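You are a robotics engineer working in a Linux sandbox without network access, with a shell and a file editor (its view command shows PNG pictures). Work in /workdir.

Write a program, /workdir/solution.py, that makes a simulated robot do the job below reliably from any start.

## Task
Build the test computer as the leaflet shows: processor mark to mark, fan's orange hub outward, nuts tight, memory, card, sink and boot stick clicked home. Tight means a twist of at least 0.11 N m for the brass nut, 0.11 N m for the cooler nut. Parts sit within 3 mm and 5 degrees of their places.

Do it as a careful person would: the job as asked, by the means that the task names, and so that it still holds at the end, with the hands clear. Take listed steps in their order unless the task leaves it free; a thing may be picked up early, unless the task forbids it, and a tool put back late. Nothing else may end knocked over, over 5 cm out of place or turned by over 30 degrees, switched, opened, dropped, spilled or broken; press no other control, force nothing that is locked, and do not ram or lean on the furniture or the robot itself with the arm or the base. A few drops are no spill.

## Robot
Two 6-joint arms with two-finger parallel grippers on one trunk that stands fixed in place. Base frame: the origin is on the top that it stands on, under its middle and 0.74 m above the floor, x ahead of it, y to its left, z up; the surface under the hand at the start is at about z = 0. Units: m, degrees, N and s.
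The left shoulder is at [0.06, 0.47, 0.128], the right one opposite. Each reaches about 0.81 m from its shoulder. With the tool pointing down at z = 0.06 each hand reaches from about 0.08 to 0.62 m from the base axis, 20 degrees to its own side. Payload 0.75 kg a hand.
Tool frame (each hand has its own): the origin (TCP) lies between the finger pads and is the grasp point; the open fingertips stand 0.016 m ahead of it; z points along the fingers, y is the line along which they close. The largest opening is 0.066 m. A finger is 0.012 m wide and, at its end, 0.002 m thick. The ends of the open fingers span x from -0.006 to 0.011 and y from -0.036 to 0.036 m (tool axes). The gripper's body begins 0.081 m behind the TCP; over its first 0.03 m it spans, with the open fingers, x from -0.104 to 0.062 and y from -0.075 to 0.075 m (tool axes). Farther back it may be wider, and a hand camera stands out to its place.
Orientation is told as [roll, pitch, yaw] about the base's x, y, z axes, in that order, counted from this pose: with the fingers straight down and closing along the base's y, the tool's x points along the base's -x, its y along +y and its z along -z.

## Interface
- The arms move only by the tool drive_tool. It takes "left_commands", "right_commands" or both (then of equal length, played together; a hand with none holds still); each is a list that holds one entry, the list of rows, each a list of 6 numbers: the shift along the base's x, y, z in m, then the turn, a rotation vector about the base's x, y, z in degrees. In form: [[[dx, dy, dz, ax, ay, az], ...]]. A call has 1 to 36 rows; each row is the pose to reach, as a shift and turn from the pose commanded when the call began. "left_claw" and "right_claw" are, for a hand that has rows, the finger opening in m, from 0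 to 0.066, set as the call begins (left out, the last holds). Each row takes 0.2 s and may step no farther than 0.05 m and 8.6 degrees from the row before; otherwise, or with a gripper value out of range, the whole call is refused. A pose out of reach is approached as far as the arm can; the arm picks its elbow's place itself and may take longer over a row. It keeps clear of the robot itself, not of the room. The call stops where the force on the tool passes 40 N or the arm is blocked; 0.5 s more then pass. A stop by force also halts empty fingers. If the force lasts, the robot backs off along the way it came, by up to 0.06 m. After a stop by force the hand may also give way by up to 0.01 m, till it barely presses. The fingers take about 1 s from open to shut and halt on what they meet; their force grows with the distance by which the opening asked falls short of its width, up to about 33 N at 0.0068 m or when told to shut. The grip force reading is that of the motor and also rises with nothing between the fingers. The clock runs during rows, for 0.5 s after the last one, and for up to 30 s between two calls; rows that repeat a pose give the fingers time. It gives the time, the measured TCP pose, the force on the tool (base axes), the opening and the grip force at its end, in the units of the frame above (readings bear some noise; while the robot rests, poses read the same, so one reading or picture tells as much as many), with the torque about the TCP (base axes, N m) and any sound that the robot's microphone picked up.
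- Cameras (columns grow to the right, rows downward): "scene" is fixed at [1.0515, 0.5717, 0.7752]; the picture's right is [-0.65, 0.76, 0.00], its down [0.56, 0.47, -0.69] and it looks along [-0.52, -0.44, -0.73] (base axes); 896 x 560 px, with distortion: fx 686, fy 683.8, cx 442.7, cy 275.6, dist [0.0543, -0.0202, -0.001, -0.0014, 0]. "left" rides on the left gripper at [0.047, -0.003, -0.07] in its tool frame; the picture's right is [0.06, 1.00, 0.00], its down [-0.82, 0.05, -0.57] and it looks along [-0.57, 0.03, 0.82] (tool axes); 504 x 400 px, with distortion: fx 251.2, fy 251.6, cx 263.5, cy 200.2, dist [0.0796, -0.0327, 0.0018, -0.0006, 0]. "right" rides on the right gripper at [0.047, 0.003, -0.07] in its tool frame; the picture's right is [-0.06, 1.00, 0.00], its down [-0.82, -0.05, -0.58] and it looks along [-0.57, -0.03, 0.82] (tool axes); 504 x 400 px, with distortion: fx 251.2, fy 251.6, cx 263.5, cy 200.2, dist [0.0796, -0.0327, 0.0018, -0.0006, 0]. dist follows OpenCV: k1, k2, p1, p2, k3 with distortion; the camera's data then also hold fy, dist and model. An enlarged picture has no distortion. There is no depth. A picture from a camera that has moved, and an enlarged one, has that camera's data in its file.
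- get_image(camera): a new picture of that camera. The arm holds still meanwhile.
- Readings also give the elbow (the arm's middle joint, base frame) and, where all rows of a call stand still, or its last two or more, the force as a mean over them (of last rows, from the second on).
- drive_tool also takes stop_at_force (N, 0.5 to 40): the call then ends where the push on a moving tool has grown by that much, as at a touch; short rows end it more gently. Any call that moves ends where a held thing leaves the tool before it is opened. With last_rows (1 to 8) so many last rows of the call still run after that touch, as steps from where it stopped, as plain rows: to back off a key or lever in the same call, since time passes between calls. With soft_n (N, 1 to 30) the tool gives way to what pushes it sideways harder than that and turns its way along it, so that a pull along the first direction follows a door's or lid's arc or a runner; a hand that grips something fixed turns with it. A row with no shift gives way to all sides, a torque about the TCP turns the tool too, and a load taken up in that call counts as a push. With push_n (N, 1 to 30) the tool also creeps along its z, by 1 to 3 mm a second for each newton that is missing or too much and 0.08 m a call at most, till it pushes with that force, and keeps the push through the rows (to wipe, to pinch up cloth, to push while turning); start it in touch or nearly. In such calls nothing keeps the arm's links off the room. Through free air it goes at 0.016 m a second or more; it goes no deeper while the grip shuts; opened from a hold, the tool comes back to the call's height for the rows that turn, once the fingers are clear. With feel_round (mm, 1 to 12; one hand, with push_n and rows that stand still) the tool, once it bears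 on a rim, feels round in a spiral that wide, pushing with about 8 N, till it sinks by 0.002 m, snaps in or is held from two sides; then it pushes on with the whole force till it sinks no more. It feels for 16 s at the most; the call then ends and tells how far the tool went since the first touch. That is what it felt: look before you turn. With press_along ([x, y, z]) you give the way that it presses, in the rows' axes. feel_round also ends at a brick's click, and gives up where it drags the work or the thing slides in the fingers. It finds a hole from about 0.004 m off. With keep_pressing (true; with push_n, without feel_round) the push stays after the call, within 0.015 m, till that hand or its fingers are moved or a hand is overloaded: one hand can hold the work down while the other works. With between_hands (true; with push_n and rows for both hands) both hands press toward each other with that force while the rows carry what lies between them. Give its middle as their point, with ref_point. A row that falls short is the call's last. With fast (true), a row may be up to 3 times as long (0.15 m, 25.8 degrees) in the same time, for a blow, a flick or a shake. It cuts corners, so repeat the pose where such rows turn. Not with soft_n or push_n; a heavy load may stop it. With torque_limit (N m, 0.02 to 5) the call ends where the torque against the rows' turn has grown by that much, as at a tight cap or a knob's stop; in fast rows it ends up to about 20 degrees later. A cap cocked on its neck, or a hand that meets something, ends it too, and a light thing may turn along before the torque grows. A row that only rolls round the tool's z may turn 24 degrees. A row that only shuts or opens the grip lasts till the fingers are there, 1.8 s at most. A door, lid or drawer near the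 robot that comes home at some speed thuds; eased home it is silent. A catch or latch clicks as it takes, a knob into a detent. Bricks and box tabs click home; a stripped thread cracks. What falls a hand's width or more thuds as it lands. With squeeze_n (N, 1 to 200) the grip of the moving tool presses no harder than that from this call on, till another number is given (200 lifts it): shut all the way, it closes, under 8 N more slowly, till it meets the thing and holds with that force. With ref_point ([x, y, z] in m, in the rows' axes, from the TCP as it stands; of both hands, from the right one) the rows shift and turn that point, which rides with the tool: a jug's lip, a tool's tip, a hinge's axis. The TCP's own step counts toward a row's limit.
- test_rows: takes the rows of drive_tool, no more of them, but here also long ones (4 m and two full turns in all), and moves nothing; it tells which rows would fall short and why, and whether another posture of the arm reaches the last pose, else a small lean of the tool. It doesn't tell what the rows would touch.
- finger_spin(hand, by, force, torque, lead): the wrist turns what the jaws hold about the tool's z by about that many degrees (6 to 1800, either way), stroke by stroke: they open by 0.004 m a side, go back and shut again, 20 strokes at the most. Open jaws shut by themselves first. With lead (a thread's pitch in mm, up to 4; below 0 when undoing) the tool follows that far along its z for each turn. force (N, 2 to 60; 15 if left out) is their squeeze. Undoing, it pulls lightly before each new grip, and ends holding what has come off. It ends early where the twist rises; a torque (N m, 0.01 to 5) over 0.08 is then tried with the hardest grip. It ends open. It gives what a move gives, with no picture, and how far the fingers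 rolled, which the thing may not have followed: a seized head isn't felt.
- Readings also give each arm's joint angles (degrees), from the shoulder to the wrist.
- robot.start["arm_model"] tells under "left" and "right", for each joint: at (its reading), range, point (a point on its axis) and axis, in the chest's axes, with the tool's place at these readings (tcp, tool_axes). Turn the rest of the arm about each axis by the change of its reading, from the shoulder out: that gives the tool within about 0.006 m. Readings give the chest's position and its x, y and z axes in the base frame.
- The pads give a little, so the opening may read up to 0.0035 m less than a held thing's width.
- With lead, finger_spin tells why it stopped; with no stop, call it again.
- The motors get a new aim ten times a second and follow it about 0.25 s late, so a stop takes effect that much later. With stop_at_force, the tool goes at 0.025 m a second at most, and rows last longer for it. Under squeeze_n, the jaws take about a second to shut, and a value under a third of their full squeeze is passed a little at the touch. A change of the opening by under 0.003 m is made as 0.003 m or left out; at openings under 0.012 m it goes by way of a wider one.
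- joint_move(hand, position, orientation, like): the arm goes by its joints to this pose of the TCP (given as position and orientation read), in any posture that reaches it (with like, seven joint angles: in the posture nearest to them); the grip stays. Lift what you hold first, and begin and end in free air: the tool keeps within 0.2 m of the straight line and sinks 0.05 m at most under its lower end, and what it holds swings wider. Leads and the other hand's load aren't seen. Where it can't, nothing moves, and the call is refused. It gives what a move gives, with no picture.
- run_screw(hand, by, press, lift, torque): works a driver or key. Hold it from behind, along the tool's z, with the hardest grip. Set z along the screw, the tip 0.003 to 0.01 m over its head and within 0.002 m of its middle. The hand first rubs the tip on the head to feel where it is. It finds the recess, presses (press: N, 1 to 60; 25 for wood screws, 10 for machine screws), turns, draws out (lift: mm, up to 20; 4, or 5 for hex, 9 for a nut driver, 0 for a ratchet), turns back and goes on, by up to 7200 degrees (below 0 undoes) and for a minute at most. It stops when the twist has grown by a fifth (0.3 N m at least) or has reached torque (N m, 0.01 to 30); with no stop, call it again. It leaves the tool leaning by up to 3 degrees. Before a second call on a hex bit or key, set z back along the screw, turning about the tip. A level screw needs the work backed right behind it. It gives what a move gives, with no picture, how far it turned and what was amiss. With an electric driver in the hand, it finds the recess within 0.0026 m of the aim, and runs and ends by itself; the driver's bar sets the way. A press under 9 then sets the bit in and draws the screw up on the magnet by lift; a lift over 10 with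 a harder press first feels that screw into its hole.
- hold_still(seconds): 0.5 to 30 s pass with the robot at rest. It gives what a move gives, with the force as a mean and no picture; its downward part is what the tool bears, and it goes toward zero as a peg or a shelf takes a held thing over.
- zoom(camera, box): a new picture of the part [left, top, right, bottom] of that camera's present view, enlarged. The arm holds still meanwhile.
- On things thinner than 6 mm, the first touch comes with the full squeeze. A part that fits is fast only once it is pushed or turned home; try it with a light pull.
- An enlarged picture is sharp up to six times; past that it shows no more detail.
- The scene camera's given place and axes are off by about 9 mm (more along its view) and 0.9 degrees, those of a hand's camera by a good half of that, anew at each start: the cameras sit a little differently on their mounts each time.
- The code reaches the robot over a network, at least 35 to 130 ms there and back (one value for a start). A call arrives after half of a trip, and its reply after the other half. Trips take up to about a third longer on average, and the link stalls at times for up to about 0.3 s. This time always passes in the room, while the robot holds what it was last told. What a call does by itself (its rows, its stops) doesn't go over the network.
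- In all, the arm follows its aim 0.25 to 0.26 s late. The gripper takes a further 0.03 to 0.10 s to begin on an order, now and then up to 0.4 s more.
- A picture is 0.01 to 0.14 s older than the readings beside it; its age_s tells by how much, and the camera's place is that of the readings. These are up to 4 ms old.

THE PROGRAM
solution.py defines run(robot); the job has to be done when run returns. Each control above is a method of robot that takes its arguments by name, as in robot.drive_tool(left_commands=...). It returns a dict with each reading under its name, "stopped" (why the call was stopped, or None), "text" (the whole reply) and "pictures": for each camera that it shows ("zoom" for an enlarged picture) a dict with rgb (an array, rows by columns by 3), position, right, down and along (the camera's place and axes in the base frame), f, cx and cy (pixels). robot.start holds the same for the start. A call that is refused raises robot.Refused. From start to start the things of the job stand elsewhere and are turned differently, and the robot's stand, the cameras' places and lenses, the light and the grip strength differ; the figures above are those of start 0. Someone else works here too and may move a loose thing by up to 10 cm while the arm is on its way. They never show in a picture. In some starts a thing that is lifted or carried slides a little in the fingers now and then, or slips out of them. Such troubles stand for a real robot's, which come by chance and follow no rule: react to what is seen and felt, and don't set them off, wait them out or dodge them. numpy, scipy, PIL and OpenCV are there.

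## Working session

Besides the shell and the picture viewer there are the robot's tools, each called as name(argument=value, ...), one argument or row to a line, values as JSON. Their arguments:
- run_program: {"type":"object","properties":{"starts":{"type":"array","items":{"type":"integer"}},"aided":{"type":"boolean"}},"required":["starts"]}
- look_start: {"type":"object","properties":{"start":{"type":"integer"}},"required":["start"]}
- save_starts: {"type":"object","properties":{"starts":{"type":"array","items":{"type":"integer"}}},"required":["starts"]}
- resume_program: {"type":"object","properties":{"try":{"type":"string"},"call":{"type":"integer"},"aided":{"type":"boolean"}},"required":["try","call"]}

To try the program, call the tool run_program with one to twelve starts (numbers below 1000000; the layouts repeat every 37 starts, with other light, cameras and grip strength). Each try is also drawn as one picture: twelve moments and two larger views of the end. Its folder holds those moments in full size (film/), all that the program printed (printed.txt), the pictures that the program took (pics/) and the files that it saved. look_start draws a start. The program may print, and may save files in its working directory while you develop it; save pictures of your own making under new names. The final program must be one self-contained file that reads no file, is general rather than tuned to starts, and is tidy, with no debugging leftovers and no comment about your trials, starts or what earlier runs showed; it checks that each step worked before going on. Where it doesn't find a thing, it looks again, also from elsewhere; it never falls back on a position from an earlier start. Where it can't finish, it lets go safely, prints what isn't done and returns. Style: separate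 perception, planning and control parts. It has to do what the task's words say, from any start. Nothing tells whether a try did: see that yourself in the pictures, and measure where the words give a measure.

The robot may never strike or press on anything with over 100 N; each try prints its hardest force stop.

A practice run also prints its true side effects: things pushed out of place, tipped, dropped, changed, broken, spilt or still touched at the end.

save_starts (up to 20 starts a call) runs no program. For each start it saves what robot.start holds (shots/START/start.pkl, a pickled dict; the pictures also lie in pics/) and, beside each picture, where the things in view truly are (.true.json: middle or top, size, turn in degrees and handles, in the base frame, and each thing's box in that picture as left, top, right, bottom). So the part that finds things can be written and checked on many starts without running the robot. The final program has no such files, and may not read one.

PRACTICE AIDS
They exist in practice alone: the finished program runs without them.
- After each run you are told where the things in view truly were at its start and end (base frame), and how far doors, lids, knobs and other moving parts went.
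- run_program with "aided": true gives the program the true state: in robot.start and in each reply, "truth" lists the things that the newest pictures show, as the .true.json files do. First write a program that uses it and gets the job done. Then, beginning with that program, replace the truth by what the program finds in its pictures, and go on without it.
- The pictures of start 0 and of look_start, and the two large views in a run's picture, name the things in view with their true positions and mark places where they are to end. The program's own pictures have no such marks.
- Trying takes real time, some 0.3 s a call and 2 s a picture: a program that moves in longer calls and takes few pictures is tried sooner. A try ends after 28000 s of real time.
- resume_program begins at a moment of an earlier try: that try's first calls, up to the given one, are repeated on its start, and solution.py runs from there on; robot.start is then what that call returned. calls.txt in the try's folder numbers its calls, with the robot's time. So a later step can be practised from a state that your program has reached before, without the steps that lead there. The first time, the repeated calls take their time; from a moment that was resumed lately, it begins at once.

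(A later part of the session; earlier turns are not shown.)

```bash
cd /workdir; cat src/i_skills.py
```

```text
# ======================================================================================
# Control: finding, taking, passing, setting in, pressing and screwing
# ======================================================================================

GRIPPED = spread((0.7, 0.4, 0.7), (1.2, 2.0, 1.2))
SLIPPED = spread((0.4, 0.1, 0.4), (0.3, 1.0, 0.3))
SLID = spread((4, 0.3, 4), (1, 7, 1))
SWUNG = spread((10, 0.3, 10), (1, 22, 1))
LET_GO = spread(0.8, 1.2)
SEATED = spread((0.4, 0.4, 0.15), (0.15, 0.15, 0.4))
THREAD_PITCH = 0.7 * MM
TIGHT_TWIST = 0.08
SLANT = 3 * DEG
BENCH_HALVES = [box((-300, 215), ys, (0, 60), None).corners * MM for ys in ((150, 540), (-520, -150), (-180, 180))]
LOOKOUTS = np.array([(x, y, 0) for x in (-230, -90, 40, 150) for y in range(-480, 481, 160) if x > -200 or abs(y) > 300]) * MM


class Missing(Trouble):
    """A part isn't where it was thought to be."""


def weights_for(kind, seat, height=1.0):
    """How much the shifts and turns of a part matter as it is set in."""
    half = (kind.shape.high - kind.shape.low) / 2
    tilts = np.maximum(0.5 * half[1::-1], 0.036 + 0.6 * kind.mouth * MM)
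    spin = 0.008 if len(kind.alike) > 4 else np.clip(half[:2].max(), 0.022, 0.075)
    return np.r_[1, 1, height, tilts, spin + 0.6 * np.linalg.norm(seat.heel)]


def foot_offsets(part, seat):
    """How far the corners of a part's foot are from their places in a seat."""
    corners = part.shape.corners
    foot = np.array([part.kind.middle] if len(part.kind.alike) > 4 else corners[corners[:, 2] < part.kind.middle[2]])
    return carry(part.pose, foot) - carry(seat.pose, foot)


def clearance(part, seat):
    """How high a part stands above its seat, at the highest corner of its foot."""
    return foot_offsets(part, seat)[:, 2].max()


def heel_of(part):
    """A memory stick that is held near one end goes in with that end first, since a touch on the other would swing it."""
    along = carry(inverse(part.local), PAD)[0]
    return X * np.sign(along) * part.shape.high[0] * (part.kind is MEMORY and abs(along) > 0.022)


class Skills:
    def __init__(self, robot, world, eyes):
        self.world, self.eyes, self.estimate = world, eyes, world.estimate
        self.hands = {arm: Hand(robot, world, arm) for arm in world.arms.values()}

    @property
    def clock(self):
        return max(hand.reply["t"] for hand in self.hands.values())

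    def rest(self, arm):
        if np.linalg.norm(arm.tool.pose[:3, 3] - rest_pose(arm)[:3, 3]) > 0.03:
            self.hands[arm].travel(rest_pose(arm))

    def use(self, arm):
        """An arm's hand, once the other arm has made room."""
        self.rest(self.world.other(arm))
        return self.hands[arm]

    def withdraw(self):
        """Lift the hands off whatever they were at."""
        for hand in self.hands.values():
            with suppress(Trouble):
                if hand.tool[2, 3] < 0.17:
                    hand.slide(raised(0.02)(hand.tool))
                hand.get_clear(0, 12 * MM)

    def holds(self, part):
        arm = self.world.holder(part)
        return arm is not None and self.hands[arm].held_width is not None

    def look_at(self, point, distance, bearing=None, arms=None):
        """Bring a free hand's camera to bear on a point. Tells the hand's name, or None if none gets there."""
        free = [arm for arm in arms or self.hands if self.hands[arm].held_width is None]
        for arm in sorted(free, key=lambda arm: np.linalg.norm(arm.shoulder.pose[:3, 3] - point)):
            tool = lookout(self.world, arm, point, distance, bearing)
            if tool is not None:
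                self.use(arm).travel(tool, WIDEST)
                return arm.name
        return None

    def views(self, near, reach):
        """Views of the bench within reach of a point: first the scene camera's, then the hands', the nearest first."""
        def nearest(points):
            return sorted(points, key=lambda point: np.linalg.norm(np.reshape(point, (-1, 3)).mean(axis=0) - near))

        for arm in self.hands:
            self.rest(arm)
        local = reach < 0.3
        for corners in [near + reach * box((-1, 1), (-1, 1), (0, 0.3), None).corners] if local else nearest(BENCH_HALVES):
            yield "scene", self.eyes.view("scene", corners)
        around = [near + 0.06 * way for way in (0 * X, X, -X, Y, -Y)]
        for point in around if local else nearest(LOOKOUTS):
            camera = self.look_at(point, 0.27)
            if camera:
                yield camera, self.eyes.view(camera)

    def examine(self, part):
        """Look at a part from several sides to learn just how it lies. Tells whether it is really there."""
        sights = [self.eyes.sight_of("scene", part)]
        for side in (1, -1):
            camera = self.look_at(part.middle, 0.14 + 1.2 * part.kind.size, unit(0.2 * X + 0.5 * side * Y - Z))
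            if camera:
                sights.insert(0, self.eyes.sight_of(camera, part))
        return self.eyes.locate(part, sights)

    def search(self, part, rounds):
        """Find a part in rounds of (reach from its last place, whether it may have fallen), and others on the way."""
        near, last, ruled_out = part.middle * [1, 1, 0], part.pose, []
        for reach, fallen in rounds:
            for camera, view in self.views(near, reach):
                self.eyes.measure(view, self.world.table, self.eyes.fixtures(), effort=2)
                sought = [part] if fallen else [each for each in self.world.unknown if each.kind.stands or each is part]
                self.eyes.spot(camera, view, sought, near, reach, fallen, ruled_out)
                if part.known and (not fallen or self.examine(part)):
                    return
                if part.known:
                    ruled_out.append(part.middle)
                    part.known, part.local = False, last
        raise Missing(f"the {part.name} isn't found")

    def orient(self, part):
        """Settle by its colours which way round a part lies whose outline doesn't tell."""
        if self.eyes.tell_apart("scene", part):
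            return
        slant = 0.8 if part.shape.high[2] > 0.05 else 0.1
        for side, distance in ((1, 0.19), (-1, 0.19), (1, 0.25), (-1, 0.25)):
            camera = self.look_at(part.middle, distance, unit(side * slant * part.pose[:3, 1] - 0.6 * Z))
            if camera and self.eyes.tell_apart(camera, part):
                return
        print(f"It isn't clear which way round the {part.name} lies.")

    def in_hand(self, part, doubt):
        """A covariance given at the pads and in the tool's axes, as one of a held part's errors."""
        tool = inverse(part.local)
        return restated(doubt, tool[:3, :3], carry(tool, PAD))

    def tool_for(self, part, place):
        return place @ inverse(part.local)

    def grip(self, hand, part, stance):
        """Shut the fingers on a part. They centre it and square it."""
        before, opening = hand.arm.opening, hand.shut()
        note("grip", part.name, opening / MM, stance.width / MM, hand.reply[hand.name + "_grip_force"])
        if not max(stance.width - 4 * MM, MM) < opening < stance.width + 4 * MM:
            hand.open(before)
            hand.slide(backed(hand.tool, 0.03) if self.world.holder(part) else raised(0.03)(hand.tool))
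            raise Missing(f"the fingers missed the {part.name}")
        off = inverse(hand.tool) @ part.pose @ stance.grasp
        step = np.r_[carry(off, PAD) - PAD, rotvec(off)] * [1, 0, 1, 0, 1, 0]
        self.estimate.attach(part, hand.arm.tool, motion(step, PAD) @ inverse(stance.grasp), spread(0, 0))
        self.estimate.loosen(part, self.in_hand(part, GRIPPED))
        hand.load, hand.held_width, part.moved = part.kind.weight, min(opening, stance.width), True

    def check_held(self, hand, part):
        """See how a part sits in the hand, even if it has slid or swung. One that the fingers hide counts as unmoved."""
        before = part.local
        for camera, slack, effort in ((hand.name, SLIPPED, 2), (hand.name, SLID, 3), ("scene", SLID, 3),
                                      (hand.name, SWUNG, 8), ("scene", SWUNG, 8)):
            if slack is SWUNG:
                hand.shut()
            if self.eyes.inspect(camera, part, None, self.in_hand(part, slack), effort=effort, least=0.45 + 0.007 * effort)[1]:
                if gap(PAD[None], [(part.shape, part.local)], 0.01) < 6 * MM or part.kind is CONTACT_FRAME:
                    return
                self.estimate.attach(part, part.parent, before, spread(0, 0))
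                self.estimate.loosen(part, self.in_hand(part, GRIPPED))
        note("UNSEEN in hand", part.name)

    def has_slid(self, part, stance):
        """Whether a part sits in the hand so far from the planned grasp that the plan no longer holds."""
        move, turn = difference(stance.grasp @ shift(PAD), inverse(part.local) @ shift(PAD))
        return np.linalg.norm(move) > 3.5 * MM or np.linalg.norm(turn) > 7 * DEG

    def straddle(self, hand, part, stance, opening):
        """Bring the open fingers round a part from above. Tips that are to end close over the ground feel for it."""
        grasp, top = inverse(part.pose) @ stance.tool, carry(part.pose, part.shape.corners)[:, 2].max()
        rise = min(max(top - carry(stance.tool, PAD)[2], 0), 0.025) + 8 * MM
        hand.travel(raised(rise + 13 * MM)(stance.tool), opening)
        for attempt in range(3):
            if not any(self.eyes.confirm(camera, part) for camera in (hand.name, "scene")):
                raise Missing(f"the {part.name} isn't where it was")
            target = part.pose @ grasp
            tips = carry(target, np.r_[TIP + Y * opening / 2, TIP - Y * opening / 2])
            grounded = gap(tips - 1.7 * MM * Z, self.world.bodies([part]), MM) < 0
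            hand.settle(raised(rise)(target), 1.2 * MM, weights=EVEN * [1, 1, 0.4, 1, 1, 1])
            hand.nudge(raised(MM * (1 + grounded))(target), wary=True)
            if hand.miss(target)[2] > -5.5 * MM:
                left = hand.settle(raised(MM * grounded)(target), 0.6 * MM, carry(target, PAD), tries=3, wary=True)
                if grounded:
                    hand.nudge(raised(-MM)(target), push=-1.5 * Z)
                note("at grasp", left / MM, grounded, hand.miss(target)[:3] / MM, hand.force)
                if hand.miss(target)[2] > -(2.2 + 0.5 * attempt) * MM:
                    return
            note("BLOCKED", hand.miss(target)[:3] / MM, hand.force)
            hand.nudge(raised(rise + 10 * MM)(target))
        raise Missing(f"the fingers don't get round the {part.name}")

    def take(self, part, stance):
        hand = self.use(stance.arm)
        stance.arm.tried.append(stance.tool)
        self.straddle(hand, part, stance, roomy_opening(self.world, part, stance))
        part.haunts.append(part.pose)
        perched = part.kind.screws and self.world.table.shape.top_near(part.middle[:2]) > (TRAY_FLOOR + 2) * MM
        self.grip(hand, part, stance)
        if perched:
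            for tool in plan_wiggle(self.world, hand.arm, part):
                hand.slide(tool, free=False)
                note("wiggle", hand.miss(tool) / np.repeat([MM, DEG], 3), hand.force, hand.reply[hand.name + "_torque"], hand.arm.opening / MM)
        hand.slide(raised(0.03)(hand.tool))
        self.check_held(hand, part)
        note("taken", hand.force, hand.arm.opening / MM, dd(inverse(stance.grasp), part.local))

    def stand_up(self, part):
        """Turn a part that lies on its broad side onto a narrow one, from where the fingers can take it."""
        swing = (plan_rearing if part.kind is CARD else plan_tipping)(self.world, part)
        note("SWING", swing.arm.name, swing.cost, dd(at(), swing.before), dd(at(), swing.after), swing.tools[0][:3, 2], swing.tools[-1][:3, 2])
        hand, start = self.use(swing.arm), inverse(swing.before) @ swing.tools[0]
        if part.kind is CARD:
            self.straddle(hand, part, Stance(swing.arm, start, 0, swing.before, 0), opened(0, 8 * MM))
            hand.shut()
        else:
            hand.travel(raised(0.03)(swing.tools[0]), 0)
            if not self.eyes.confirm(hand.name, part):
                raise Missing(f"the {part.name} isn't where it was")
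            hand.settle(part.pose @ start, 0.8 * MM, wary=True)
        change = part.pose @ inverse(swing.before)
        tools, after = change @ swing.tools, change @ swing.after
        part.haunts += [part.pose, after]
        hand.follow(hand.arm.joints_for(tools[1:])[0], longest=10 * MM, shortest=5 * MM, free=False)
        hand.nudge(tools[-1], push=-Z)
        note("swung", hand.miss(tools[-1])[:3] / MM, hand.force, hand.arm.opening / MM)
        self.estimate.attach(part, self.world.table, after, ASTRAY)
        self.part_with(hand, part, opened(0, 12 * MM) if part.kind is CARD else 0)
        if not self.examine(part):
            raise Missing(f"the {part.name} doesn't stand")

    def pass_over(self, part, giving, taking):
        """One hand holds a part out and the other takes it."""
        giver, taker = self.use(giving.arm), self.hands[taking.arm]
        giver.travel(self.tool_for(part, giving.place))
        self.check_held(giver, part)
        taker.travel(backed(part.pose @ taking.grasp, 0.04), meeting_opening(part.shape, giving, taking))
        for _ in range(3):
            for distance in (0.02, 0.0):
                self.eyes.inspect(taker.name, part, None, effort=2)
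                target = backed(part.pose @ taking.grasp, distance)
                left = taker.settle(target, 0.8 * MM, carry(target, PAD), tries=3, wary=True)
                note("meet", left / MM, taker.arm.opening / MM, taker.force, giver.force)
            if left < 2.5 * MM:
                break
            taker.nudge(backed(target, 0.025))
            self.check_held(giver, part)
            self.eyes.inspect("scene", part, None, effort=2)
        else:
            taker.slide(backed(taker.tool, 0.03))
            raise Trouble(f"the hands don't meet at the {part.name}")
        self.grip(taker, part, taking)
        giver.open(opened(giving.width, LEAVING))
        giver.slide(backed(giver.tool, 0.05))
        self.check_held(taker, part)
        note("passed", dd(inverse(taking.grasp), part.local))

    def offset(self, part, seat):
        """How far a part's foot is from its seat."""
        return carry(part.pose, seat.heel) - carry(seat.pose, seat.heel)

    def sight(self, hand, part, seat, cameras=2, slack=SLIPPED):
        """Look from the hand and from the scene camera how a held part stands to its seat."""
        self.estimate.loosen(self.world.frame, JOSTLED)
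        self.estimate.loosen(part, self.in_hand(part, slack))
        seen = np.array([self.eyes.inspect(camera, part, seat.base, places=[seat.pose], effort=1 if slack is SLIPPED else 3)
                         for camera in (hand.name, "scene")[:cameras]])
        if not seen[:, 1].any():
            self.check_held(hand, part)
        note("sight", seen.ravel() * 1, dd(seat.pose, part.pose))
        return seen[:, 0].any()

    def lower(self, hand, part, seat, height, force, aside=np.zeros(3), sideways=0.0):
        """Go down to a height above the seat, or press with a force on what is met before. Tells the offset reached."""
        target = self.tool_for(part, shift(aside + Z * height) @ seat.pose)
        focus = carry(part.pose, np.array(part.kind.focus) * MM + seat.heel)
        hand.nudge(target, focus, weights_for(part.kind, seat), unit(aside) * sideways - Z * force)
        note("lower", height / MM, force, aside[:2] / MM, sideways, dd(seat.pose, part.pose), hand.force)
        return self.offset(part, seat)

    def hover(self, hand, part, seat, height, aside=np.zeros(3), tolerance=0.5 * MM):
        place = shift(aside + Z * height) @ seat.pose
        focus = carry(place, np.array(part.kind.focus) * MM + seat.heel)
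        return hand.settle(self.tool_for(part, place), tolerance, focus, weights_for(part.kind, seat, 0.3), 3)

    def part_with(self, hand, part, opening):
        """Open the fingers and lift them clear of a part."""
        hand.open(opening)
        above = carry(part.pose, part.shape.corners)[:, 2].max() - carry(hand.tool, TIP)[:, 2].min()
        hand.slide(raised(np.clip(above + 0.012, 0.028, 0.05))(hand.tool))

    def let_go(self, hand, part, base, width):
        stance = Stance(hand.arm, inverse(part.local), width, part.pose, 0)
        self.estimate.attach(part, base, inverse(base.pose) @ part.pose, LET_GO)
        self.part_with(hand, part, roomy_opening(self.world, part, stance))

    def set_down(self, part, stance, base, height=14 * MM):
        """Leave a held part on something for a while."""
        hand, seat = self.use(stance.arm), Seat(base, inverse(base.pose) @ stance.place)
        hand.travel(self.tool_for(part, raised(height)(seat.pose)))
        self.sight(hand, part, seat, 1)
        self.hover(hand, part, seat, height - 11 * MM, tolerance=MM)
        part.haunts.append(seat.pose)
        for _ in range(3):
            if self.lower(hand, part, seat, -0.5 * MM, 1.5)[2] < 1.5 * MM:
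                break
        self.let_go(hand, part, base, stance.width)
        if seat.local[2, 2] > 0.99:
            self.estimate.attach(part, base, upright(part.local, seat.local), LET_GO)

    def park(self, part, stance):
        world = self.world
        base = world.board if world.board.parent is world.frame else world.frame
        self.set_down(part, stance, world.table if abs(stance.place[1, 3]) > TRAY_Y[0] * MM else base)

    def put_aside(self, part):
        """Put a held part back into its holder, or lay it on the bare table."""
        self.set_down(part, plan_aside(self.world, part), self.world.table, 0.035)

    def rub(self, hand, part, seat, reach, slack):
        """Press a part lightly on its seat and push it this way and that. Tells whether it gets into the seat's mouth:
        if it sinks, rests low, or is held from all sides."""
        mouth, snug = part.kind.mouth * MM, part.kind.snug * MM
        offset, spots = self.offset(part, seat), []
        first = offset[2]
        for turn in (0, 180, 90, 270, 45, 225, 135, 315):
            way = rot(Z * turn * DEG) @ seat.pose[:3, 0]
            for sideways in (1.0, 2.5):
                offset = self.lower(hand, part, seat, offset[2] - 1.5 * MM, 3, reach * way, sideways)
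                depth = (mouth - offset[2] + slack) / (mouth - snug)
                if np.linalg.norm(offset[:2]) > 4 * MM:
                    return False
                if offset[2] < mouth - 3.5 * MM or depth > 0.3 and first - offset[2] > 0.6 * (mouth - snug):
                    return np.linalg.norm(offset[:2]) < 2.8 * MM
                if depth > 0.58 or offset @ way > 0.7 * reach:
                    break
            spots.append(offset[:2])
            if len(spots) >= 4 and depth > (0.35 if np.ptp(spots[-4:], axis=0).max() < 0.9 * reach else 0.58):
                return True
        return False

    def enter(self, hand, part, seat):
        """Feel a held part into the mouth of its seat, with a fresh look before each new try."""
        mouth = part.kind.mouth * MM
        for attempt in range(5):
            if attempt:
                hand.nudge(self.tool_for(part, raised(mouth + 4 * MM)(seat.pose)))
                self.estimate.loosen(self.world.frame, 16 * JOSTLED)
                self.sight(hand, part, seat, slack=SLID if attempt % 2 == 0 else 4 * SLIPPED)
            left = self.hover(hand, part, seat, mouth + 2 * MM)
            note("enter", attempt, left / MM)
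            offset = self.lower(hand, part, seat, max(mouth - 5 * MM, -MM), 2)
            if offset[2] < mouth - 3.5 * MM and np.linalg.norm(offset[:2]) < 2.5 * MM:
                return
            if self.rub(hand, part, seat, (1.3 + 0.35 * attempt) * MM, 0.2 * attempt * MM):
                return
        raise Trouble(f"the {part.name} doesn't go into its place")

    def lay_in(self, hand, part, seat):
        """Draw a stick whose heel is in its slot against the slot's end, line it up and lower its other end.
        Tells whether it lies in the slot."""
        back = 1.2 * MM * seat.heelward
        self.lower(hand, part, seat.slanted(SLANT), 0.5 * MM, 1, back, 2)
        self.sight(hand, part, seat, slack=4 * SLIPPED)
        for _ in range(3):
            offset = self.lower(hand, part, seat.slanted(0.7 * SLANT), 0.5 * MM, 1, back, 1.5)
            if offset @ seat.heelward > -0.3 * MM and abs(difference(seat.pose, part.pose)[1][2]) < 0.2 * DEG:
                break
        for share in (0.2, -0.2):
            self.lower(hand, part, seat.slanted(share * SLANT), 0, 2, back, 1.5)
        self.sight(hand, part, seat, slack=4 * SLIPPED)
        return np.linalg.norm(self.offset(part, seat) * [0.7, 1, 1]) < 2.8 * MM

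    def push_in(self, hand, part, seat, slack):
        """Take a part from the mouth of its seat on down, and home if it is one that clicks. Tells whether it got down."""
        kind = part.kind
        bottom = max(kind.let_go, kind.snug) * MM
        for force in (2, 3, 5):
            if self.offset(part, seat)[2] > bottom + 4 * MM:
                self.lower(hand, part, seat, bottom + 2 * MM, force)
        for force in (0,) if kind.let_go else (4, 6):
            if self.lower(hand, part, seat, bottom - 0.5 * MM, force)[2] < bottom + MM:
                break
        height = self.offset(part, seat)[2]
        if kind.clicks:
            if self.push_home(hand, part.pose[:3, 3]):
                return True
            hand.ease()
            self.sight(hand, part, seat, slack=SLID)
            height = clearance(part, seat) + max(np.linalg.norm(self.offset(part, seat)[:2]) - 2 * MM, 0)
        return height < bottom + slack + 0.5 * kind.let_go * MM

    def approach(self, hand, part, seat):
        """Bring a held part close over its seat, and see how the two stand to each other."""
        mouth, aside = part.kind.mouth * MM, seat.pose[:3, :3] @ part.kind.aside * MM
        for _ in range(3):
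            hand.travel(self.tool_for(part, shift(aside + Z * (mouth + 14 * MM)) @ seat.pose))
            if self.sight(hand, part, seat):
                self.hover(hand, part, seat, mouth + 4 * MM, aside / 3, MM)
                self.sight(hand, part, seat)
                return
            self.eyes.find_frame()
        raise Trouble(f"the place for the {part.name} isn't seen")

    def set_in(self, part, seat, stance):
        """Put a held part into its seat and let go of it. Tells whether it clicked."""
        hand, kind = self.use(stance.arm), part.kind
        stance.arm.tried.append(stance.tool)
        self.approach(hand, part, seat)
        part.haunts.append(raised(kind.snug * MM)(seat.pose))
        hand.heard, seat = "", replace(seat, heel=heel_of(part))
        for slack in (1.2 * MM, 1.9 * MM, 2.6 * MM):
            self.enter(hand, part, seat.slanted(SLANT, MM))
            if self.lay_in(hand, part, seat) if seat.heel.any() else self.push_in(hand, part, seat, slack):
                clicked = kind.clicks and hand.heard_click
                self.let_go(hand, part, seat.base, stance.width)
                return clicked
            note("STUCK", dd(seat.pose, part.pose))
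            hand.nudge(self.tool_for(part, raised((kind.mouth + 4) * MM)(seat.pose)))
            self.sight(hand, part, seat, slack=SLID)
        raise Trouble(f"the {part.name} sticks in its place")

    def review(self, camera, part, seat, height):
        """Look how a part sits that has been let go, and tell whether it is in its seat, at a height above it."""
        expected = raised(height)(seat.local)
        self.estimate.attach(part, seat.base, expected, restated(spread(1.2, 1.8), np.eye(3), part.kind.middle))
        self.estimate.loosen(self.world.frame, JOSTLED)
        seen = [self.eyes.inspect(name, part, seat.base, effort=2)[1] for name in (camera, "scene")]
        if not any(seen) and not self.eyes.confirm(camera, part, ASTRAY):
            raise Missing(f"the {part.name} isn't seen in its place")
        most = min(0.65 * (part.kind.mouth * MM - height) + 0.3 * MM, 3.5 * MM)
        most += MM * (not part.kind.clicks and np.abs(foot_offsets(part, seat)[:, :2]).max() < 0.8 * MM)
        sits = np.linalg.norm(self.offset(part, seat)[:2]) < 2.8 * MM and clearance(part, seat) - height < most
        note("REVIEW", part.name, seen, sits, height / MM, clearance(part, seat) / MM, dd(seat.pose, part.pose))
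        return sits

    def note_seated(self, part, seat, height=0.0):
        """From now on take a part to sit squarely in its seat, within the seat's play."""
        play = np.clip(part.local[:3, 3] - seat.local[:3, 3], -0.5 * MM, 0.5 * MM) * [1, 1, 0]
        self.estimate.attach(part, seat.base, shift(play + Z * height) @ seat.local, SEATED)

    def push_home(self, hand, point, most=48):
        """Push straight down ever harder until a click is heard, or the hand sinks because something slides."""
        start = hand.tool
        for force in range(8, most + 1, 4):
            if hand.heard_click or start[2, 3] - hand.tool[2, 3] > 7 * MM:
                break
            hand.nudge(raised(hand.tool[2, 3] - start[2, 3] - MM)(start), point, push=-Z * force)
            note("push", force, dd(start, hand.tool), hand.force)
        return hand.heard_click

    def press(self, part, stance, most=48):
        """Press on a part with the tips of the shut fingers. Tells whether it clicked."""
        hand = self.use(stance.arm)
        hand.travel(raised(14 * MM)(stance.tool), 0)
        self.eyes.confirm(hand.name, part)
        target = part.pose @ stance.grasp
        hand.settle(raised(2.5 * MM)(target), 0.6 * MM)
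        hand.heard = ""
        hand.nudge(raised(-MM)(target), push=-3 * Z)
        clicked = self.push_home(hand, carry(hand.tool, PAD), most)
        hand.ease()
        hand.slide(raised(0.025)(hand.tool))
        return clicked

    def screw(self, nut, seat, stance, angle):
        """Run a nut down its stud stroke by stroke, and go on until the hardest grip slips on it."""
        hand, turned = self.use(stance.arm), inverse(seat.pose) @ stance.place
        first, feed = self.offset(nut, seat)[2], THREAD_PITCH * angle / (360 * DEG)
        last = max(3, int(np.ceil(200 * DEG / angle)))

        def place(height):
            self.estimate.attach(nut, seat.base, raised(max(height, 0))(seat.local @ turned), SEATED)

        place(0)
        opening = roomy_opening(self.world, nut, replace(stance, place=nut.pose), self.arc(nut, stance, angle))
        opening = min(opening, opened(stance.width, 4 * MM))
        place(first)
        stance.arm.tried.append(stance.tool)
        self.straddle(hand, nut, replace(stance, place=nut.pose), opening)
        twists, tight, free = [], False, hand.free_twist
        for height in np.arange(first - feed, -3.5 * THREAD_PITCH, -feed):
            place(height + feed)
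            self.swivel(hand, raised(-0.7 * MM)(self.arc(nut, stance, angle)), 0, 1, 2 * (height < THREAD_PITCH))
            twists.append(hand.twist)
            if hand.arm.opening < stance.width - 4 * MM:
                break
            if first > 2 * THREAD_PITCH:
                free = np.median(twists[:max(int(0.7 * first / feed), 2)])
            note("stroke", height / MM, twists[-1], hand.force, hand.arm.opening / MM)
            tight = height < -0.4 * THREAD_PITCH and np.median(twists[-last:]) - free > TIGHT_TWIST
            place(height)
            if tight:
                break
            self.swivel(hand, self.arc(nut, stance, angle)[::-1], opening, 2)
            if len(twists) % (2 * last) == 0 and self.eyes.confirm(hand.name, nut, SEATED):
                note("NUT", height / MM, dd(seat.pose, nut.pose))
        hand.free_twist = free
        self.part_with(hand, nut, opening)
        note("TWIST", tight, free, opening / MM, np.array(twists[-2 * last:]) - free)
        return tight

    def arc(self, nut, stance, angle):
        tools = [nut.pose @ pose(rot(-Z * turn)) @ stance.grasp for turn in np.linspace(0, angle, int(angle / (7 * DEG)) + 2)]
        return np.array(tools)

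    def swivel(self, hand, tools, claw, before, after=0):
        """Set the fingers and go along an arc round a nut, the faster the less the hand leans."""
        stride = STRIDE * np.clip(2.6 - np.arccos(-tools[0, 2, 2]) / (22 * DEG), 1.25, 2.6)
        hand.follow(hand.arm.joints_for(tools)[0], claw, stride, stride, False, before, after)

    def drag_frame(self, stance, move):
        """Pull the frame over the table by one of its standoffs."""
        hand, frame = self.use(stance.arm), self.world.frame
        hand.travel(raised(0.025)(stance.tool), opened(stance.width, 2 * TAKING))
        self.eyes.measure(self.eyes.view(hand.name), frame, slack=JOSTLED)
        target = frame.pose @ stance.grasp
        hand.settle(target, MM)
        hand.shut()
        start = hand.tool[:3, 3]
        hand.haul(shift(move) @ hand.tool)
        frame.local, frame.moved = shift((hand.tool[:3, 3] - start) * [1, 1, 0]) @ frame.local, True
        hand.open(opened(stance.width, 2 * TAKING))
        hand.slide(raised(0.04)(hand.tool))
        self.estimate.loosen(frame, restated(spread((2, 2, 0.05), (0.02, 0.02, 2)), np.eye(3), carry(stance.grasp, PAD)))
        for camera in ("scene", hand.name):
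            self.eyes.measure(self.eyes.view(camera, carry(frame.pose, frame.shape.corners)), frame, effort=3)
        note("frame", dd(at(), frame.local))
```

```bash
cd /workdir; cat src/h_control.py src/j_job.py
```

```text
# ======================================================================================
# Control: moving the soft, sticky joints to where they are wanted
# ======================================================================================

SAG = np.radians([0, -0.115, -0.115, -0.8, -0.7, 0])
DEAD_BAND = np.radians([0.28, 0.33, 0.52, 0.15, 0.13, 0.3])
DEAD_BAND_PER_LOAD = np.radians([0, 0.035, 0, 0, 0, 0])
STIFFNESS = np.array([100, 310, 350, 70, 80, 14])
ROW_SCATTER = spread(1.0, 0.12)
JOINT_SCATTER = np.radians([0.04, 0.04, 0.06, 0.1, 0.1, 0.1])
JOINT_SETS = np.array(list(product((False, True), repeat=6)))[1:]
MOST_ROWS, LONGEST_ROW, WIDEST_TURN, STRIDE = 36, 0.049, 8.4 * DEG, 0.044
EVEN = np.array([1, 1, 1, 0.03, 0.03, 0.03])


class Dropped(Trouble):
    """The fingers have lost what they held."""


class Refusal(Trouble):
    """The robot hasn't taken an order."""


class Hand:
    """Drives one arm. It aims each joint past its goal by the joint's sag and friction, which it learns as it goes."""

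    def __init__(self, robot, world, arm):
        self.robot, self.world, self.arm, self.name = robot, world, arm, arm.name
        self.learnt = np.zeros((6, 2))
        self.unsure = np.tile(np.diag(np.radians([0.15, 0.1]) ** 2), (6, 1, 1))
        self.reply, self.heard, self.free_twist = robot.start, "", 0.08
        self.load, self.held_width, self.pushing = 0.0, None, False
        self._lose_track()

    @property
    def tool(self):
        return self.arm.tool.pose

    @property
    def force(self):
        return self.world.stand.pose[:3, :3] @ self.reply[self.name + "_force"]

    @property
    def twist(self):
        """The torque on the tool about the vertical."""
        return self.reply[self.name + "_torque"][2]

    @property
    def heard_click(self):
        return "snap" in self.heard or "click" in self.heard

    def lead(self, joints, heading):
        """How far the motors must aim past the joints to keep them there, or to move them on in the heading."""
        now = posture(joints)
        weight = now.gravity()
        band = DEAD_BAND + DEAD_BAND_PER_LOAD * np.abs(weight) + self.learnt[:, 1]
        return SAG * weight + self.load * now.jacobian(now.tool[:3, 3])[2] / STIFFNESS + self.learnt[:, 0] + heading * band

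    def _learn(self, aim, heading, drift, scatter):
        self.unsure += np.diag([drift, 0.015 * DEG]) ** 2
        miss = aim - self.arm.joints - self.lead(self.arm.joints, heading)
        for joint in np.flatnonzero((heading != 0) & (np.abs(miss) < 0.9 * DEG)):
            row = np.array([1, heading[joint]])
            cross = self.unsure[joint] @ row
            gain = cross / (row @ cross + scatter[joint] ** 2)
            self.learnt[joint] += gain * miss[joint]
            self.unsure[joint] -= np.outer(gain, cross)

    def _row_scatter(self):
        now = posture(self.arm.joints)
        back = np.linalg.pinv(now.jacobian(now.tool[:3, 3]))
        return np.sqrt(np.diag(back @ ROW_SCATTER @ back.T))

    def _pose_for(self, aim):
        return self.arm.nominal @ posture(aim).tool

    def _at_ease(self):
        """The commanded pose under which the arm stays where it is and presses on nothing."""
        return self._pose_for(self.arm.joints + self.lead(self.arm.joints, 0))

    def _lose_track(self):
        """After a call that moved the commanded pose by itself, guess it from the readings."""
        self.command, self.exact = self._at_ease(), False

    def _call(self, name, **arguments):
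        try:
            self.reply = getattr(self.robot, name)(**arguments)
        except self.robot.Refused as refusal:
            raise Refusal(str(refusal)) from refusal
        self.heard += "".join(text for text in self.reply["text"].splitlines() if text.startswith("heard"))
        for arm in self.world.arms.values():
            arm.read(self.reply)
        done = not self.reply["stopped"] and "out of reach" not in self.reply["text"]
        if not done:
            self._lose_track()
        if self.held_width is not None:
            if self.arm.opening < self.held_width - max(1.2 * MM, 0.3 * self.held_width):
                self.load, self.held_width = 0.0, None
                raise Dropped(f"it slipped out of the {self.name} hand")
            if "left the tool" in self.reply["text"]:
                self.shut()
                raise Trouble(f"it came loose in the {self.name} hand")
        return done

    def _jump(self, command):
        """Set the commanded pose outright, which is more exact than rows. Tells whether the robot took the order."""
        angles = Rotation.from_matrix(command[:3, :3] @ DOWN).as_euler("xyz", degrees=True)
        before = self.command, self.exact
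        self.command, self.exact = command, True
        try:
            self._call("joint_move", hand=self.name, position=command[:3, 3].tolist(), orientation=angles.tolist(),
                       like=list(self.reply[self.name + "_joint angles"]))
        except Refusal as refusal:
            note("REFUSED", str(refusal))
            self.command, self.exact = before
            return False
        return True

    def play(self, commands, claw=None, **options):
        """Run through commanded poses, a row for each. Tells whether all of them were run."""
        rows, scale = [self.command], 3 if options.get("fast") else 1
        for command in commands:
            start = rows[-1]
            move, turn = difference(start, command)
            count = int(max(np.linalg.norm(move) / LONGEST_ROW, np.linalg.norm(turn) / WIDEST_TURN) / scale) + 1
            rows += [between(start, command, (index + 1) / count) for index in range(count)]
        if claw is not None:
            overrun = MM if 0 < claw < self.arm.opening - 3 * MM else 0
            options[self.name + "_claw"] = float(np.clip(claw + overrun, 0, WIDEST))
        for first in range(1, len(rows), MOST_ROWS):
            batch = rows[first:first + MOST_ROWS]
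            steps = [np.r_[move, turn / DEG].tolist() for move, turn in (difference(self.command, row) for row in batch)]
            before, self.command = self.command, batch[-1]
            try:
                if not self._call("drive_tool", **{self.name + "_commands": [steps]}, **options):
                    return False
            except Refusal:
                self.command = before
                raise
        return True

    def follow(self, waypoints, claw=None, longest=STRIDE, shortest=8 * MM, free=True, before=0, after=0):
        """Go along a path in joint space that begins where the arm is, with some still rows before and after."""
        expected, commands, self.pushing = self.arm.joints, [self._at_ease()] * before, False
        for joints in paced([self.arm.joints] + list(waypoints), longest, shortest)[0]:
            heading = np.sign(joints - expected) * (np.abs(joints - expected) > 0.06 * DEG)
            expected = np.where(heading != 0, joints, expected)
            aim = expected + self.lead(expected, heading)
            commands.append(self._pose_for(aim))
        done = self.play(commands + commands[-1:] * after, claw, fast=bool(longest > LONGEST_ROW))
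        if done and free and self.exact:
            self._learn(aim, heading, 0.1 * DEG, self._row_scatter())
        return done

    def slide(self, target, claw=None, **options):
        """Move the tool along a straight line."""
        return self.follow(line(self.arm, self.tool, target), claw, **options)

    def get_clear(self, opening, room=8 * MM):
        """Draw back until the hand has some room round it, also with its fingers at another opening."""
        waypoints = way_out(self.world, self.arm, max(opening, self.arm.opening), room)
        if waypoints:
            self.follow(waypoints)

    def travel(self, target, claw=None):
        """Bring the tool to a pose by a free way. The fingers move only where they have room for it."""
        if claw is not None and abs(claw - self.arm.opening) < 1.5 * MM:
            claw = None
        if claw is not None:
            router = Router(self.world, self.arm, max(self.arm.opening, claw))
            if min(router.room(self.arm.joints), router.room(self.arm.joints_for(target)[0])) < 8 * MM:
                self.get_clear(claw)
                self.play([self.command], claw)
                claw = None
        for lowest in (0, 0.25, 0.39):
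            router = Router(self.world, self.arm, max(self.arm.opening, claw or 0))
            done = self.follow(router.way(self.arm.joints, self.arm.joints_for(target)[0], lowest), claw)
            if not self.exact:
                self._jump(self._at_ease())
            if done or np.linalg.norm(self.miss(target) * EVEN) < 8 * MM:
                return
        raise Trouble(f"the {self.name} arm is blocked")

    def miss(self, target, focus=None):
        """The shift at focus and the turn that are left to the target."""
        focus = self.tool[:3, 3] if focus is None else focus
        change = target @ inverse(self.tool)
        return np.r_[carry(change, focus) - focus, rotvec(change)]

    def nudge(self, target, focus=None, weights=EVEN, push=None, wary=False):
        """A short step toward the target with as few joints as will do, since each joint that moves adds scatter.
        With push, a force at focus, the motors lean on as far as it takes to exert it there.
        A wary step may land on something, so nothing is learnt from it if it ends short."""
        focus = self.tool[:3, 3] if focus is None else focus
        effect, way = self.arm.linkage.effect(focus), unit(self.miss(target, focus)[:3])
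        weighted, wanted = effect * weights[:, None], self.miss(target, focus) * weights
        whole = self.arm.joints_for(target)[0] - self.arm.joints
        if 0.5 * DEG < np.abs(whole).max() < 25 * DEG and np.linalg.norm(wanted) > 4 * MM:
            wanted = weighted @ whole
        columns = weighted[None] * JOINT_SETS[:, None]
        steps = np.linalg.solve(columns.transpose(0, 2, 1) @ columns + 0.004 ** 2 * np.eye(6),
                                (wanted @ columns)[..., None])[..., 0]
        costs = ((steps @ weighted.T - wanted) ** 2).sum(axis=1) + JOINT_SETS @ ((weighted * JOINT_SCATTER) ** 2).sum(axis=0)
        step = steps[(costs + 0.01 ** 2 * (steps ** 2).sum(axis=1)).argmin()]
        strain = np.zeros(6) if push is None else effect[:3].T @ push / STIFFNESS
        aim = self.arm.joints + step + strain + self.lead(self.arm.joints + step, np.sign(step))
        self.pushing = push is not None
        exact = self._jump(self._pose_for(aim))
        if not exact:
            self.play([self._pose_for(aim)])
        if self.exact and push is None and not (wary and self.miss(target, focus)[:3] @ way > 2 * MM):
            self._learn(aim, np.sign(step), 0.02 * DEG, JOINT_SCATTER if exact else self._row_scatter())

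    def settle(self, target, tolerance, focus=None, weights=EVEN, tries=5, wary=False):
        """Nudge until the readings show the tool near enough to the target; tells the miss that is left."""
        for attempt in range(tries + 1):
            left = np.linalg.norm(self.miss(target, focus) * weights)
            if left < tolerance * (1 + 0.15 * attempt) or attempt == tries:
                return left
            self.nudge(target, focus, weights, wary=wary)

    def haul(self, target, tries=24):
        """Drag what the fingers hold over the table in short steps, pulling harder whenever it sticks."""
        pull = 6.0
        for _ in range(tries):
            miss, before = self.miss(target)[:3] * [1, 1, 0], self.tool[:3, 3]
            if np.linalg.norm(miss) < 4 * MM or pull > 30:
                return
            step = unit(miss) * min(np.linalg.norm(miss), 8 * MM)
            self.nudge(shift(step - miss) @ target, push=unit(miss) * pull)
            share = (self.tool[:3, 3] - before) @ step / (step @ step)
            pull += 2 * (share < 0.3) - 1.5 * (share > 1.2)
            note("haul", pull, self.miss(target)[:3] / MM, self.force)

    def ease(self):
        """Stop pushing, so that the hand doesn't lunge once it is free."""
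        if self.pushing and not self._jump(self._at_ease()):
            self.play([self._at_ease()])
        self.pushing = False

    def shut(self):
        """Close the fingers and tell how far apart they stay."""
        self.ease()
        self.play([self._at_ease()], 0)
        return self.arm.opening

    def open(self, opening):
        self.pushing |= self.load > 0.5
        self.load, self.held_width = 0.0, None
        self.ease()
        self.play([self._at_ease()], opening)
# ======================================================================================
# The job, step by step as the leaflet shows it
# ======================================================================================

ATTEMPTS, PATIENCE = 8, 1000
NEARBY, STANDING, ANYWHERE = (0.17, True), (2.0, False), (2.0, True)


@dataclass(eq=False)
class Step:
    """A seat and the parts of which any one may go into it."""
    title: str
    parts: list
    seat: Seat


def leaflet_steps(world):
    frame, board = world.frame, world.board
    return ([Step("main board", [board], Seat(frame, at(0, -42, 25.6)))]
            + [Step("brass nut on the board", world.brass_nuts, Seat(frame, at(*spot, 25.6))) for spot in BOARD_STUDS]
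            + [Step("coin cell", [world.coin], Seat(board, at(83, -5, 1.7))),
               Step("chipset sink", [world.sink], Seat(board, at(79, 45, 1.5))),
               Step("processor", [world.processor], Seat(board, at(20, 0, 2.75))),
               Step("contact frame", [world.contact_frame], Seat(board, at(20, 0, 0))),
               Step("tower cooler", [world.cooler], Seat(board, at(20, 0, 7.4)))]
            + [Step("cooler nut", world.cooler_nuts, Seat(board, at(*spot, 18.4))) for spot in COOLER_STUDS]
            + [Step("fan", [world.fan], Seat(world.cooler, at(0, -33, 27)))]
            + [Step("memory stick", [stick], Seat(board, at(*MEMORY_SLOTS[slot], 2.7))) for stick, slot in zip(world.memory, (2, 0))]
            + [Step("video card", [world.card], Seat(board, at(-80, 20, 2.8))),
               Step("brass nut on the post", world.brass_nuts, Seat(frame, at(*POST, 139.6))),
               Step("boot stick", [world.boot_stick], Seat(board, at(83, -45.5, 3.7)))]
            + [Step("slim drive", [drive], Seat(frame, at(*bay, 16.3))) for drive, bay in zip(world.drives, BAYS)])


class Job:
    def __init__(self, robot, start):
        self.robot, self.world = robot, World(start)
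        self.eyes = Eyes(robot, self.world, start)
        self.skills = Skills(robot, self.world, self.eyes)
        self.steps = leaflet_steps(self.world)
        self.estimate = self.world.estimate
        self.seated, self.done, self.oriented, self.pressed = {}, [], set(), []

    def calibrate(self):
        """Find the trays from the scene camera, then learn each arm's errors from its own camera's views of them."""
        world, eyes, skills = self.world, self.eyes, self.skills
        views = (eyes.view("scene") if attempt else eyes.plain["scene"] for attempt in range(4))
        if not any(eyes.measure(view, world.table, eyes.fixtures(), effort=4 + 6 * attempt) for attempt, view in enumerate(views)):
            raise Trouble("the trays aren't seen")
        for arm in world.arms.values():
            eyes.measure_fingers(eyes.plain[arm.name], arm, 2)
        for arm in world.arms.values():
            skills.rest(arm)
        for corners in BENCH_HALVES[:2]:
            eyes.measure(eyes.view("scene", corners), world.table, eyes.fixtures())
        for part in world.parts:
            if part.kind.size > 0.05:
                part.known = eyes.inspect("scene", part, None, World.RESTING, least=0.52)[1]
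        for arm in world.arms.values():
            for x, y, distance in ((0.05, 0.33, 0.3), (0.08, 0.2, 0.24)):
                point = np.array([x, y * arm.side, 0])
                if skills.look_at(point, distance, arms=[arm]):
                    view = eyes.view(arm.name)
                    eyes.measure_fingers(view, arm)
                    eyes.measure(view, world.table, eyes.fixtures(), effort=3)
                    eyes.spot(arm.name, view, [part for part in world.unknown if part.kind.stands], point, 0.25)

    def survey(self):
        """Find the parts that aren't in their holders, and pull the frame within easy reach."""
        world, skills = self.world, self.skills
        self.calibrate()
        for part in world.unknown:
            try:
                part.known or skills.search(part, [STANDING] if part.kind.stands else [NEARBY, ANYWHERE])
            except Missing as missing:
                print(missing)
        note("SURVEY", [(part.name, dd(at(), part.pose)) for part in world.parts if part.moved or not part.known])
        drag = plan_drag(world)
        if drag:
            skills.drag_frame(*drag)

    def lose(self, part):
        """Forget where a part is, but for a hint at where to look first."""
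        part.haunts.append(part.pose)
        self.estimate.attach(part, self.world.table, part.pose, ASTRAY)
        self.seated.pop(part, None)
        self.oriented.discard(part)
        part.known = False

    def choose(self, step):
        """Of the parts that fit a seat, the one that is easiest to take."""
        def cost(part):
            try:
                return plan_pick(self.world, part).cost + 20 * (1 - part.pose[2, 2]) if part.known else 1000
            except Trouble:
                return 500

        spare = [part for part in step.parts if part not in self.seated]
        return spare[0] if len(spare) == 1 else min(spare, key=cost)

    def orient(self, part):
        if len(part.kind.twins) > 1 and part not in self.oriented and not lies_flat(part):
            self.skills.orient(part)
            self.oriented.add(part)

    def bring(self, part, seat):
        """Carry a part to its seat, by way of the other hand or of a place to stand if need be. Tells the last stance."""
        world, skills = self.world, self.skills
        for _ in range(10):
            if not world.holder(part) and lies_flat(part):
                skills.stand_up(part)
                self.oriented.discard(part)
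                continue
            self.orient(part)
            try:
                route = plan_route(world, part, seat)
            except NoRoute:
                if world.holder(part):
                    skills.put_aside(part)
                    raise
                skills.take(part, plan_pick(world, part))
                continue
            note("ROUTE", part.name, [(s.arm.name[0], round(s.cost), round(np.degrees(np.arccos(-s.tool[2, 2]))) if s.place is not None else 0) for s in route.stances], route.in_air)
            stances = route.stances
            if not world.holder(part):
                skills.take(part, stances[0])
                if skills.has_slid(part, stances[0]):
                    continue
            if len(stances) == 2:
                return stances[1]
            if not route.in_air:
                skills.park(part, stances[1])
                continue
            skills.pass_over(part, stances[1], stances[2])
            if len(stances) == 4 and not skills.has_slid(part, stances[3]):
                return stances[3]
        raise Trouble(f"the {part.name} doesn't get nearer to its place")

    def nearest_seat(self, part, seat):
        """Of the ways in which a part may sit in a seat, the one nearest to how it lies."""
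        turn = max(part.kind.alike, key=lambda turn: np.trace(inverse(seat.pose @ turn) @ part.pose))
        return Seat(seat.base, seat.local @ turn)

    def lies_in(self, part, seat):
        move, turn = difference(self.nearest_seat(part, seat).pose, part.pose)
        return np.linalg.norm(move[:2]) < 2 * MM and move[2] < 0.4 * (part.kind.mouth + 1.5 * part.kind.snug) * MM and (
            np.linalg.norm(turn[:2] if part.kind.screws else turn) < (10 if part.kind is COIN else 4) * DEG)

    def place(self, part, seat):
        """Put a part into its seat and click it home if it is of that kind."""
        world, skills, kind = self.world, self.skills, part.kind
        height = kind.snug * MM
        self.orient(part)
        if not world.holder(part) and self.lies_in(part, seat):
            seat, clicked, sits = self.nearest_seat(part, seat), False, True
            height = np.clip(skills.offset(part, seat)[2] + MM, 0, height) if kind.screws else height
            self.estimate.attach(part, seat.base, raised(height)(seat.local), LET_GO)
        else:
            stance = self.bring(part, seat)
            seat = Seat(seat.base, inverse(seat.base.pose) @ stance.place)
            clicked = skills.set_in(part, seat, stance)
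            sits = clicked or skills.review(stance.arm.name, part, seat, height)
        near = np.linalg.norm(skills.offset(part, seat)) < height + 4 * MM
        if not clicked and not kind.screws and (sits == kind.clicks or kind is MEMORY) and near:
            stance = plan_press(world, part)
            clicked = skills.press(part, stance, 56 if kind.clicks else 8)
            sits = clicked or skills.review(stance.arm.name, part, seat, height)
            self.pressed.append(part)
        silent = kind.clicks and self.pressed.count(part) > 1 and clearance(part, seat) < 0.5 * height + 0.5 * MM
        if not sits or kind.clicks and not clicked and not silent:
            raise Trouble(f"the {part.name} isn't home")
        skills.note_seated(part, seat, height * kind.screws)
        self.seated[part] = seat
        self.forget_tries()

    def forget_tries(self):
        for arm in self.world.arms.values():
            arm.tried.clear()

    def tighten(self, nut):
        """Turn a nut until it is felt to be tight and seen to be down."""
        skills, seat = self.skills, self.seated[nut]
        for attempt in range(3):
            stance, angle = plan_stroke(self.world, nut, seat)
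            note("STROKE", stance.arm.name, angle / DEG, np.degrees(np.arccos(-stance.tool[2, 2])))
            tight = skills.screw(nut, seat, stance, angle)
            skills.review(stance.arm.name, nut, seat, 0)
            offset = skills.offset(nut, seat)
            if np.linalg.norm(offset[:2]) > 3 * MM or offset[2] > nut.kind.mouth * MM - MM:
                raise Missing(f"the {nut.name} isn't on its stud")
            down = offset[2] < (1.0 + 0.4 * tight) * MM
            skills.note_seated(nut, seat, 0 if down else offset[2])
            if down and (tight or attempt):
                return
        raise Trouble(f"the {nut.name} doesn't come tight")

    def carry_out(self, step):
        """Do one step, and try again from how things then stand whenever it goes wrong."""
        self.forget_tries()
        part, deadline = self.choose(step), self.skills.clock + PATIENCE
        for _ in range(ATTEMPTS):
            if self.skills.clock > deadline:
                break
            try:
                if not part.known:
                    self.skills.search(part, [NEARBY, ANYWHERE] if part.haunts else [STANDING, ANYWHERE])
                if part not in self.seated:
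                    self.place(part, step.seat)
                if part.kind.screws:
                    self.tighten(part)
                self.done.append(step)
                return
            except Exception as trouble:
                print(f"{step.title}: {trouble}")
                note("TROUBLE", repr(trouble), "" if isinstance(trouble, Trouble) else __import__("traceback").format_exc())
                self.skills.withdraw()
                if not self.skills.holds(part) and (part not in self.seated or isinstance(trouble, Missing)):
                    self.lose(part)
                    self.eyes.find_frame()
        raise Trouble(f"giving up on the {step.title}")

    def finish(self):
        """Put down what is still held, take the hands away and tell what isn't done."""
        for arm in self.world.arms.values():
            try:
                for part in filter(self.skills.holds, self.world.family(arm.tool)):
                    self.skills.put_aside(part)
                self.skills.rest(arm)
            except Exception as trouble:
                print(trouble)
        left = [step.title for step in self.steps if step not in self.done]
        print("Not done: " + ", ".join(left) if left else "The test computer is built.")

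    def run(self):
        try:
            self.survey()
            for step in self.steps:
                self.carry_out(step)
        except Exception as trouble:
            print(trouble)
        finally:
            self.finish()


def run(robot):
    Job(robot, first_look(robot)).run()
```

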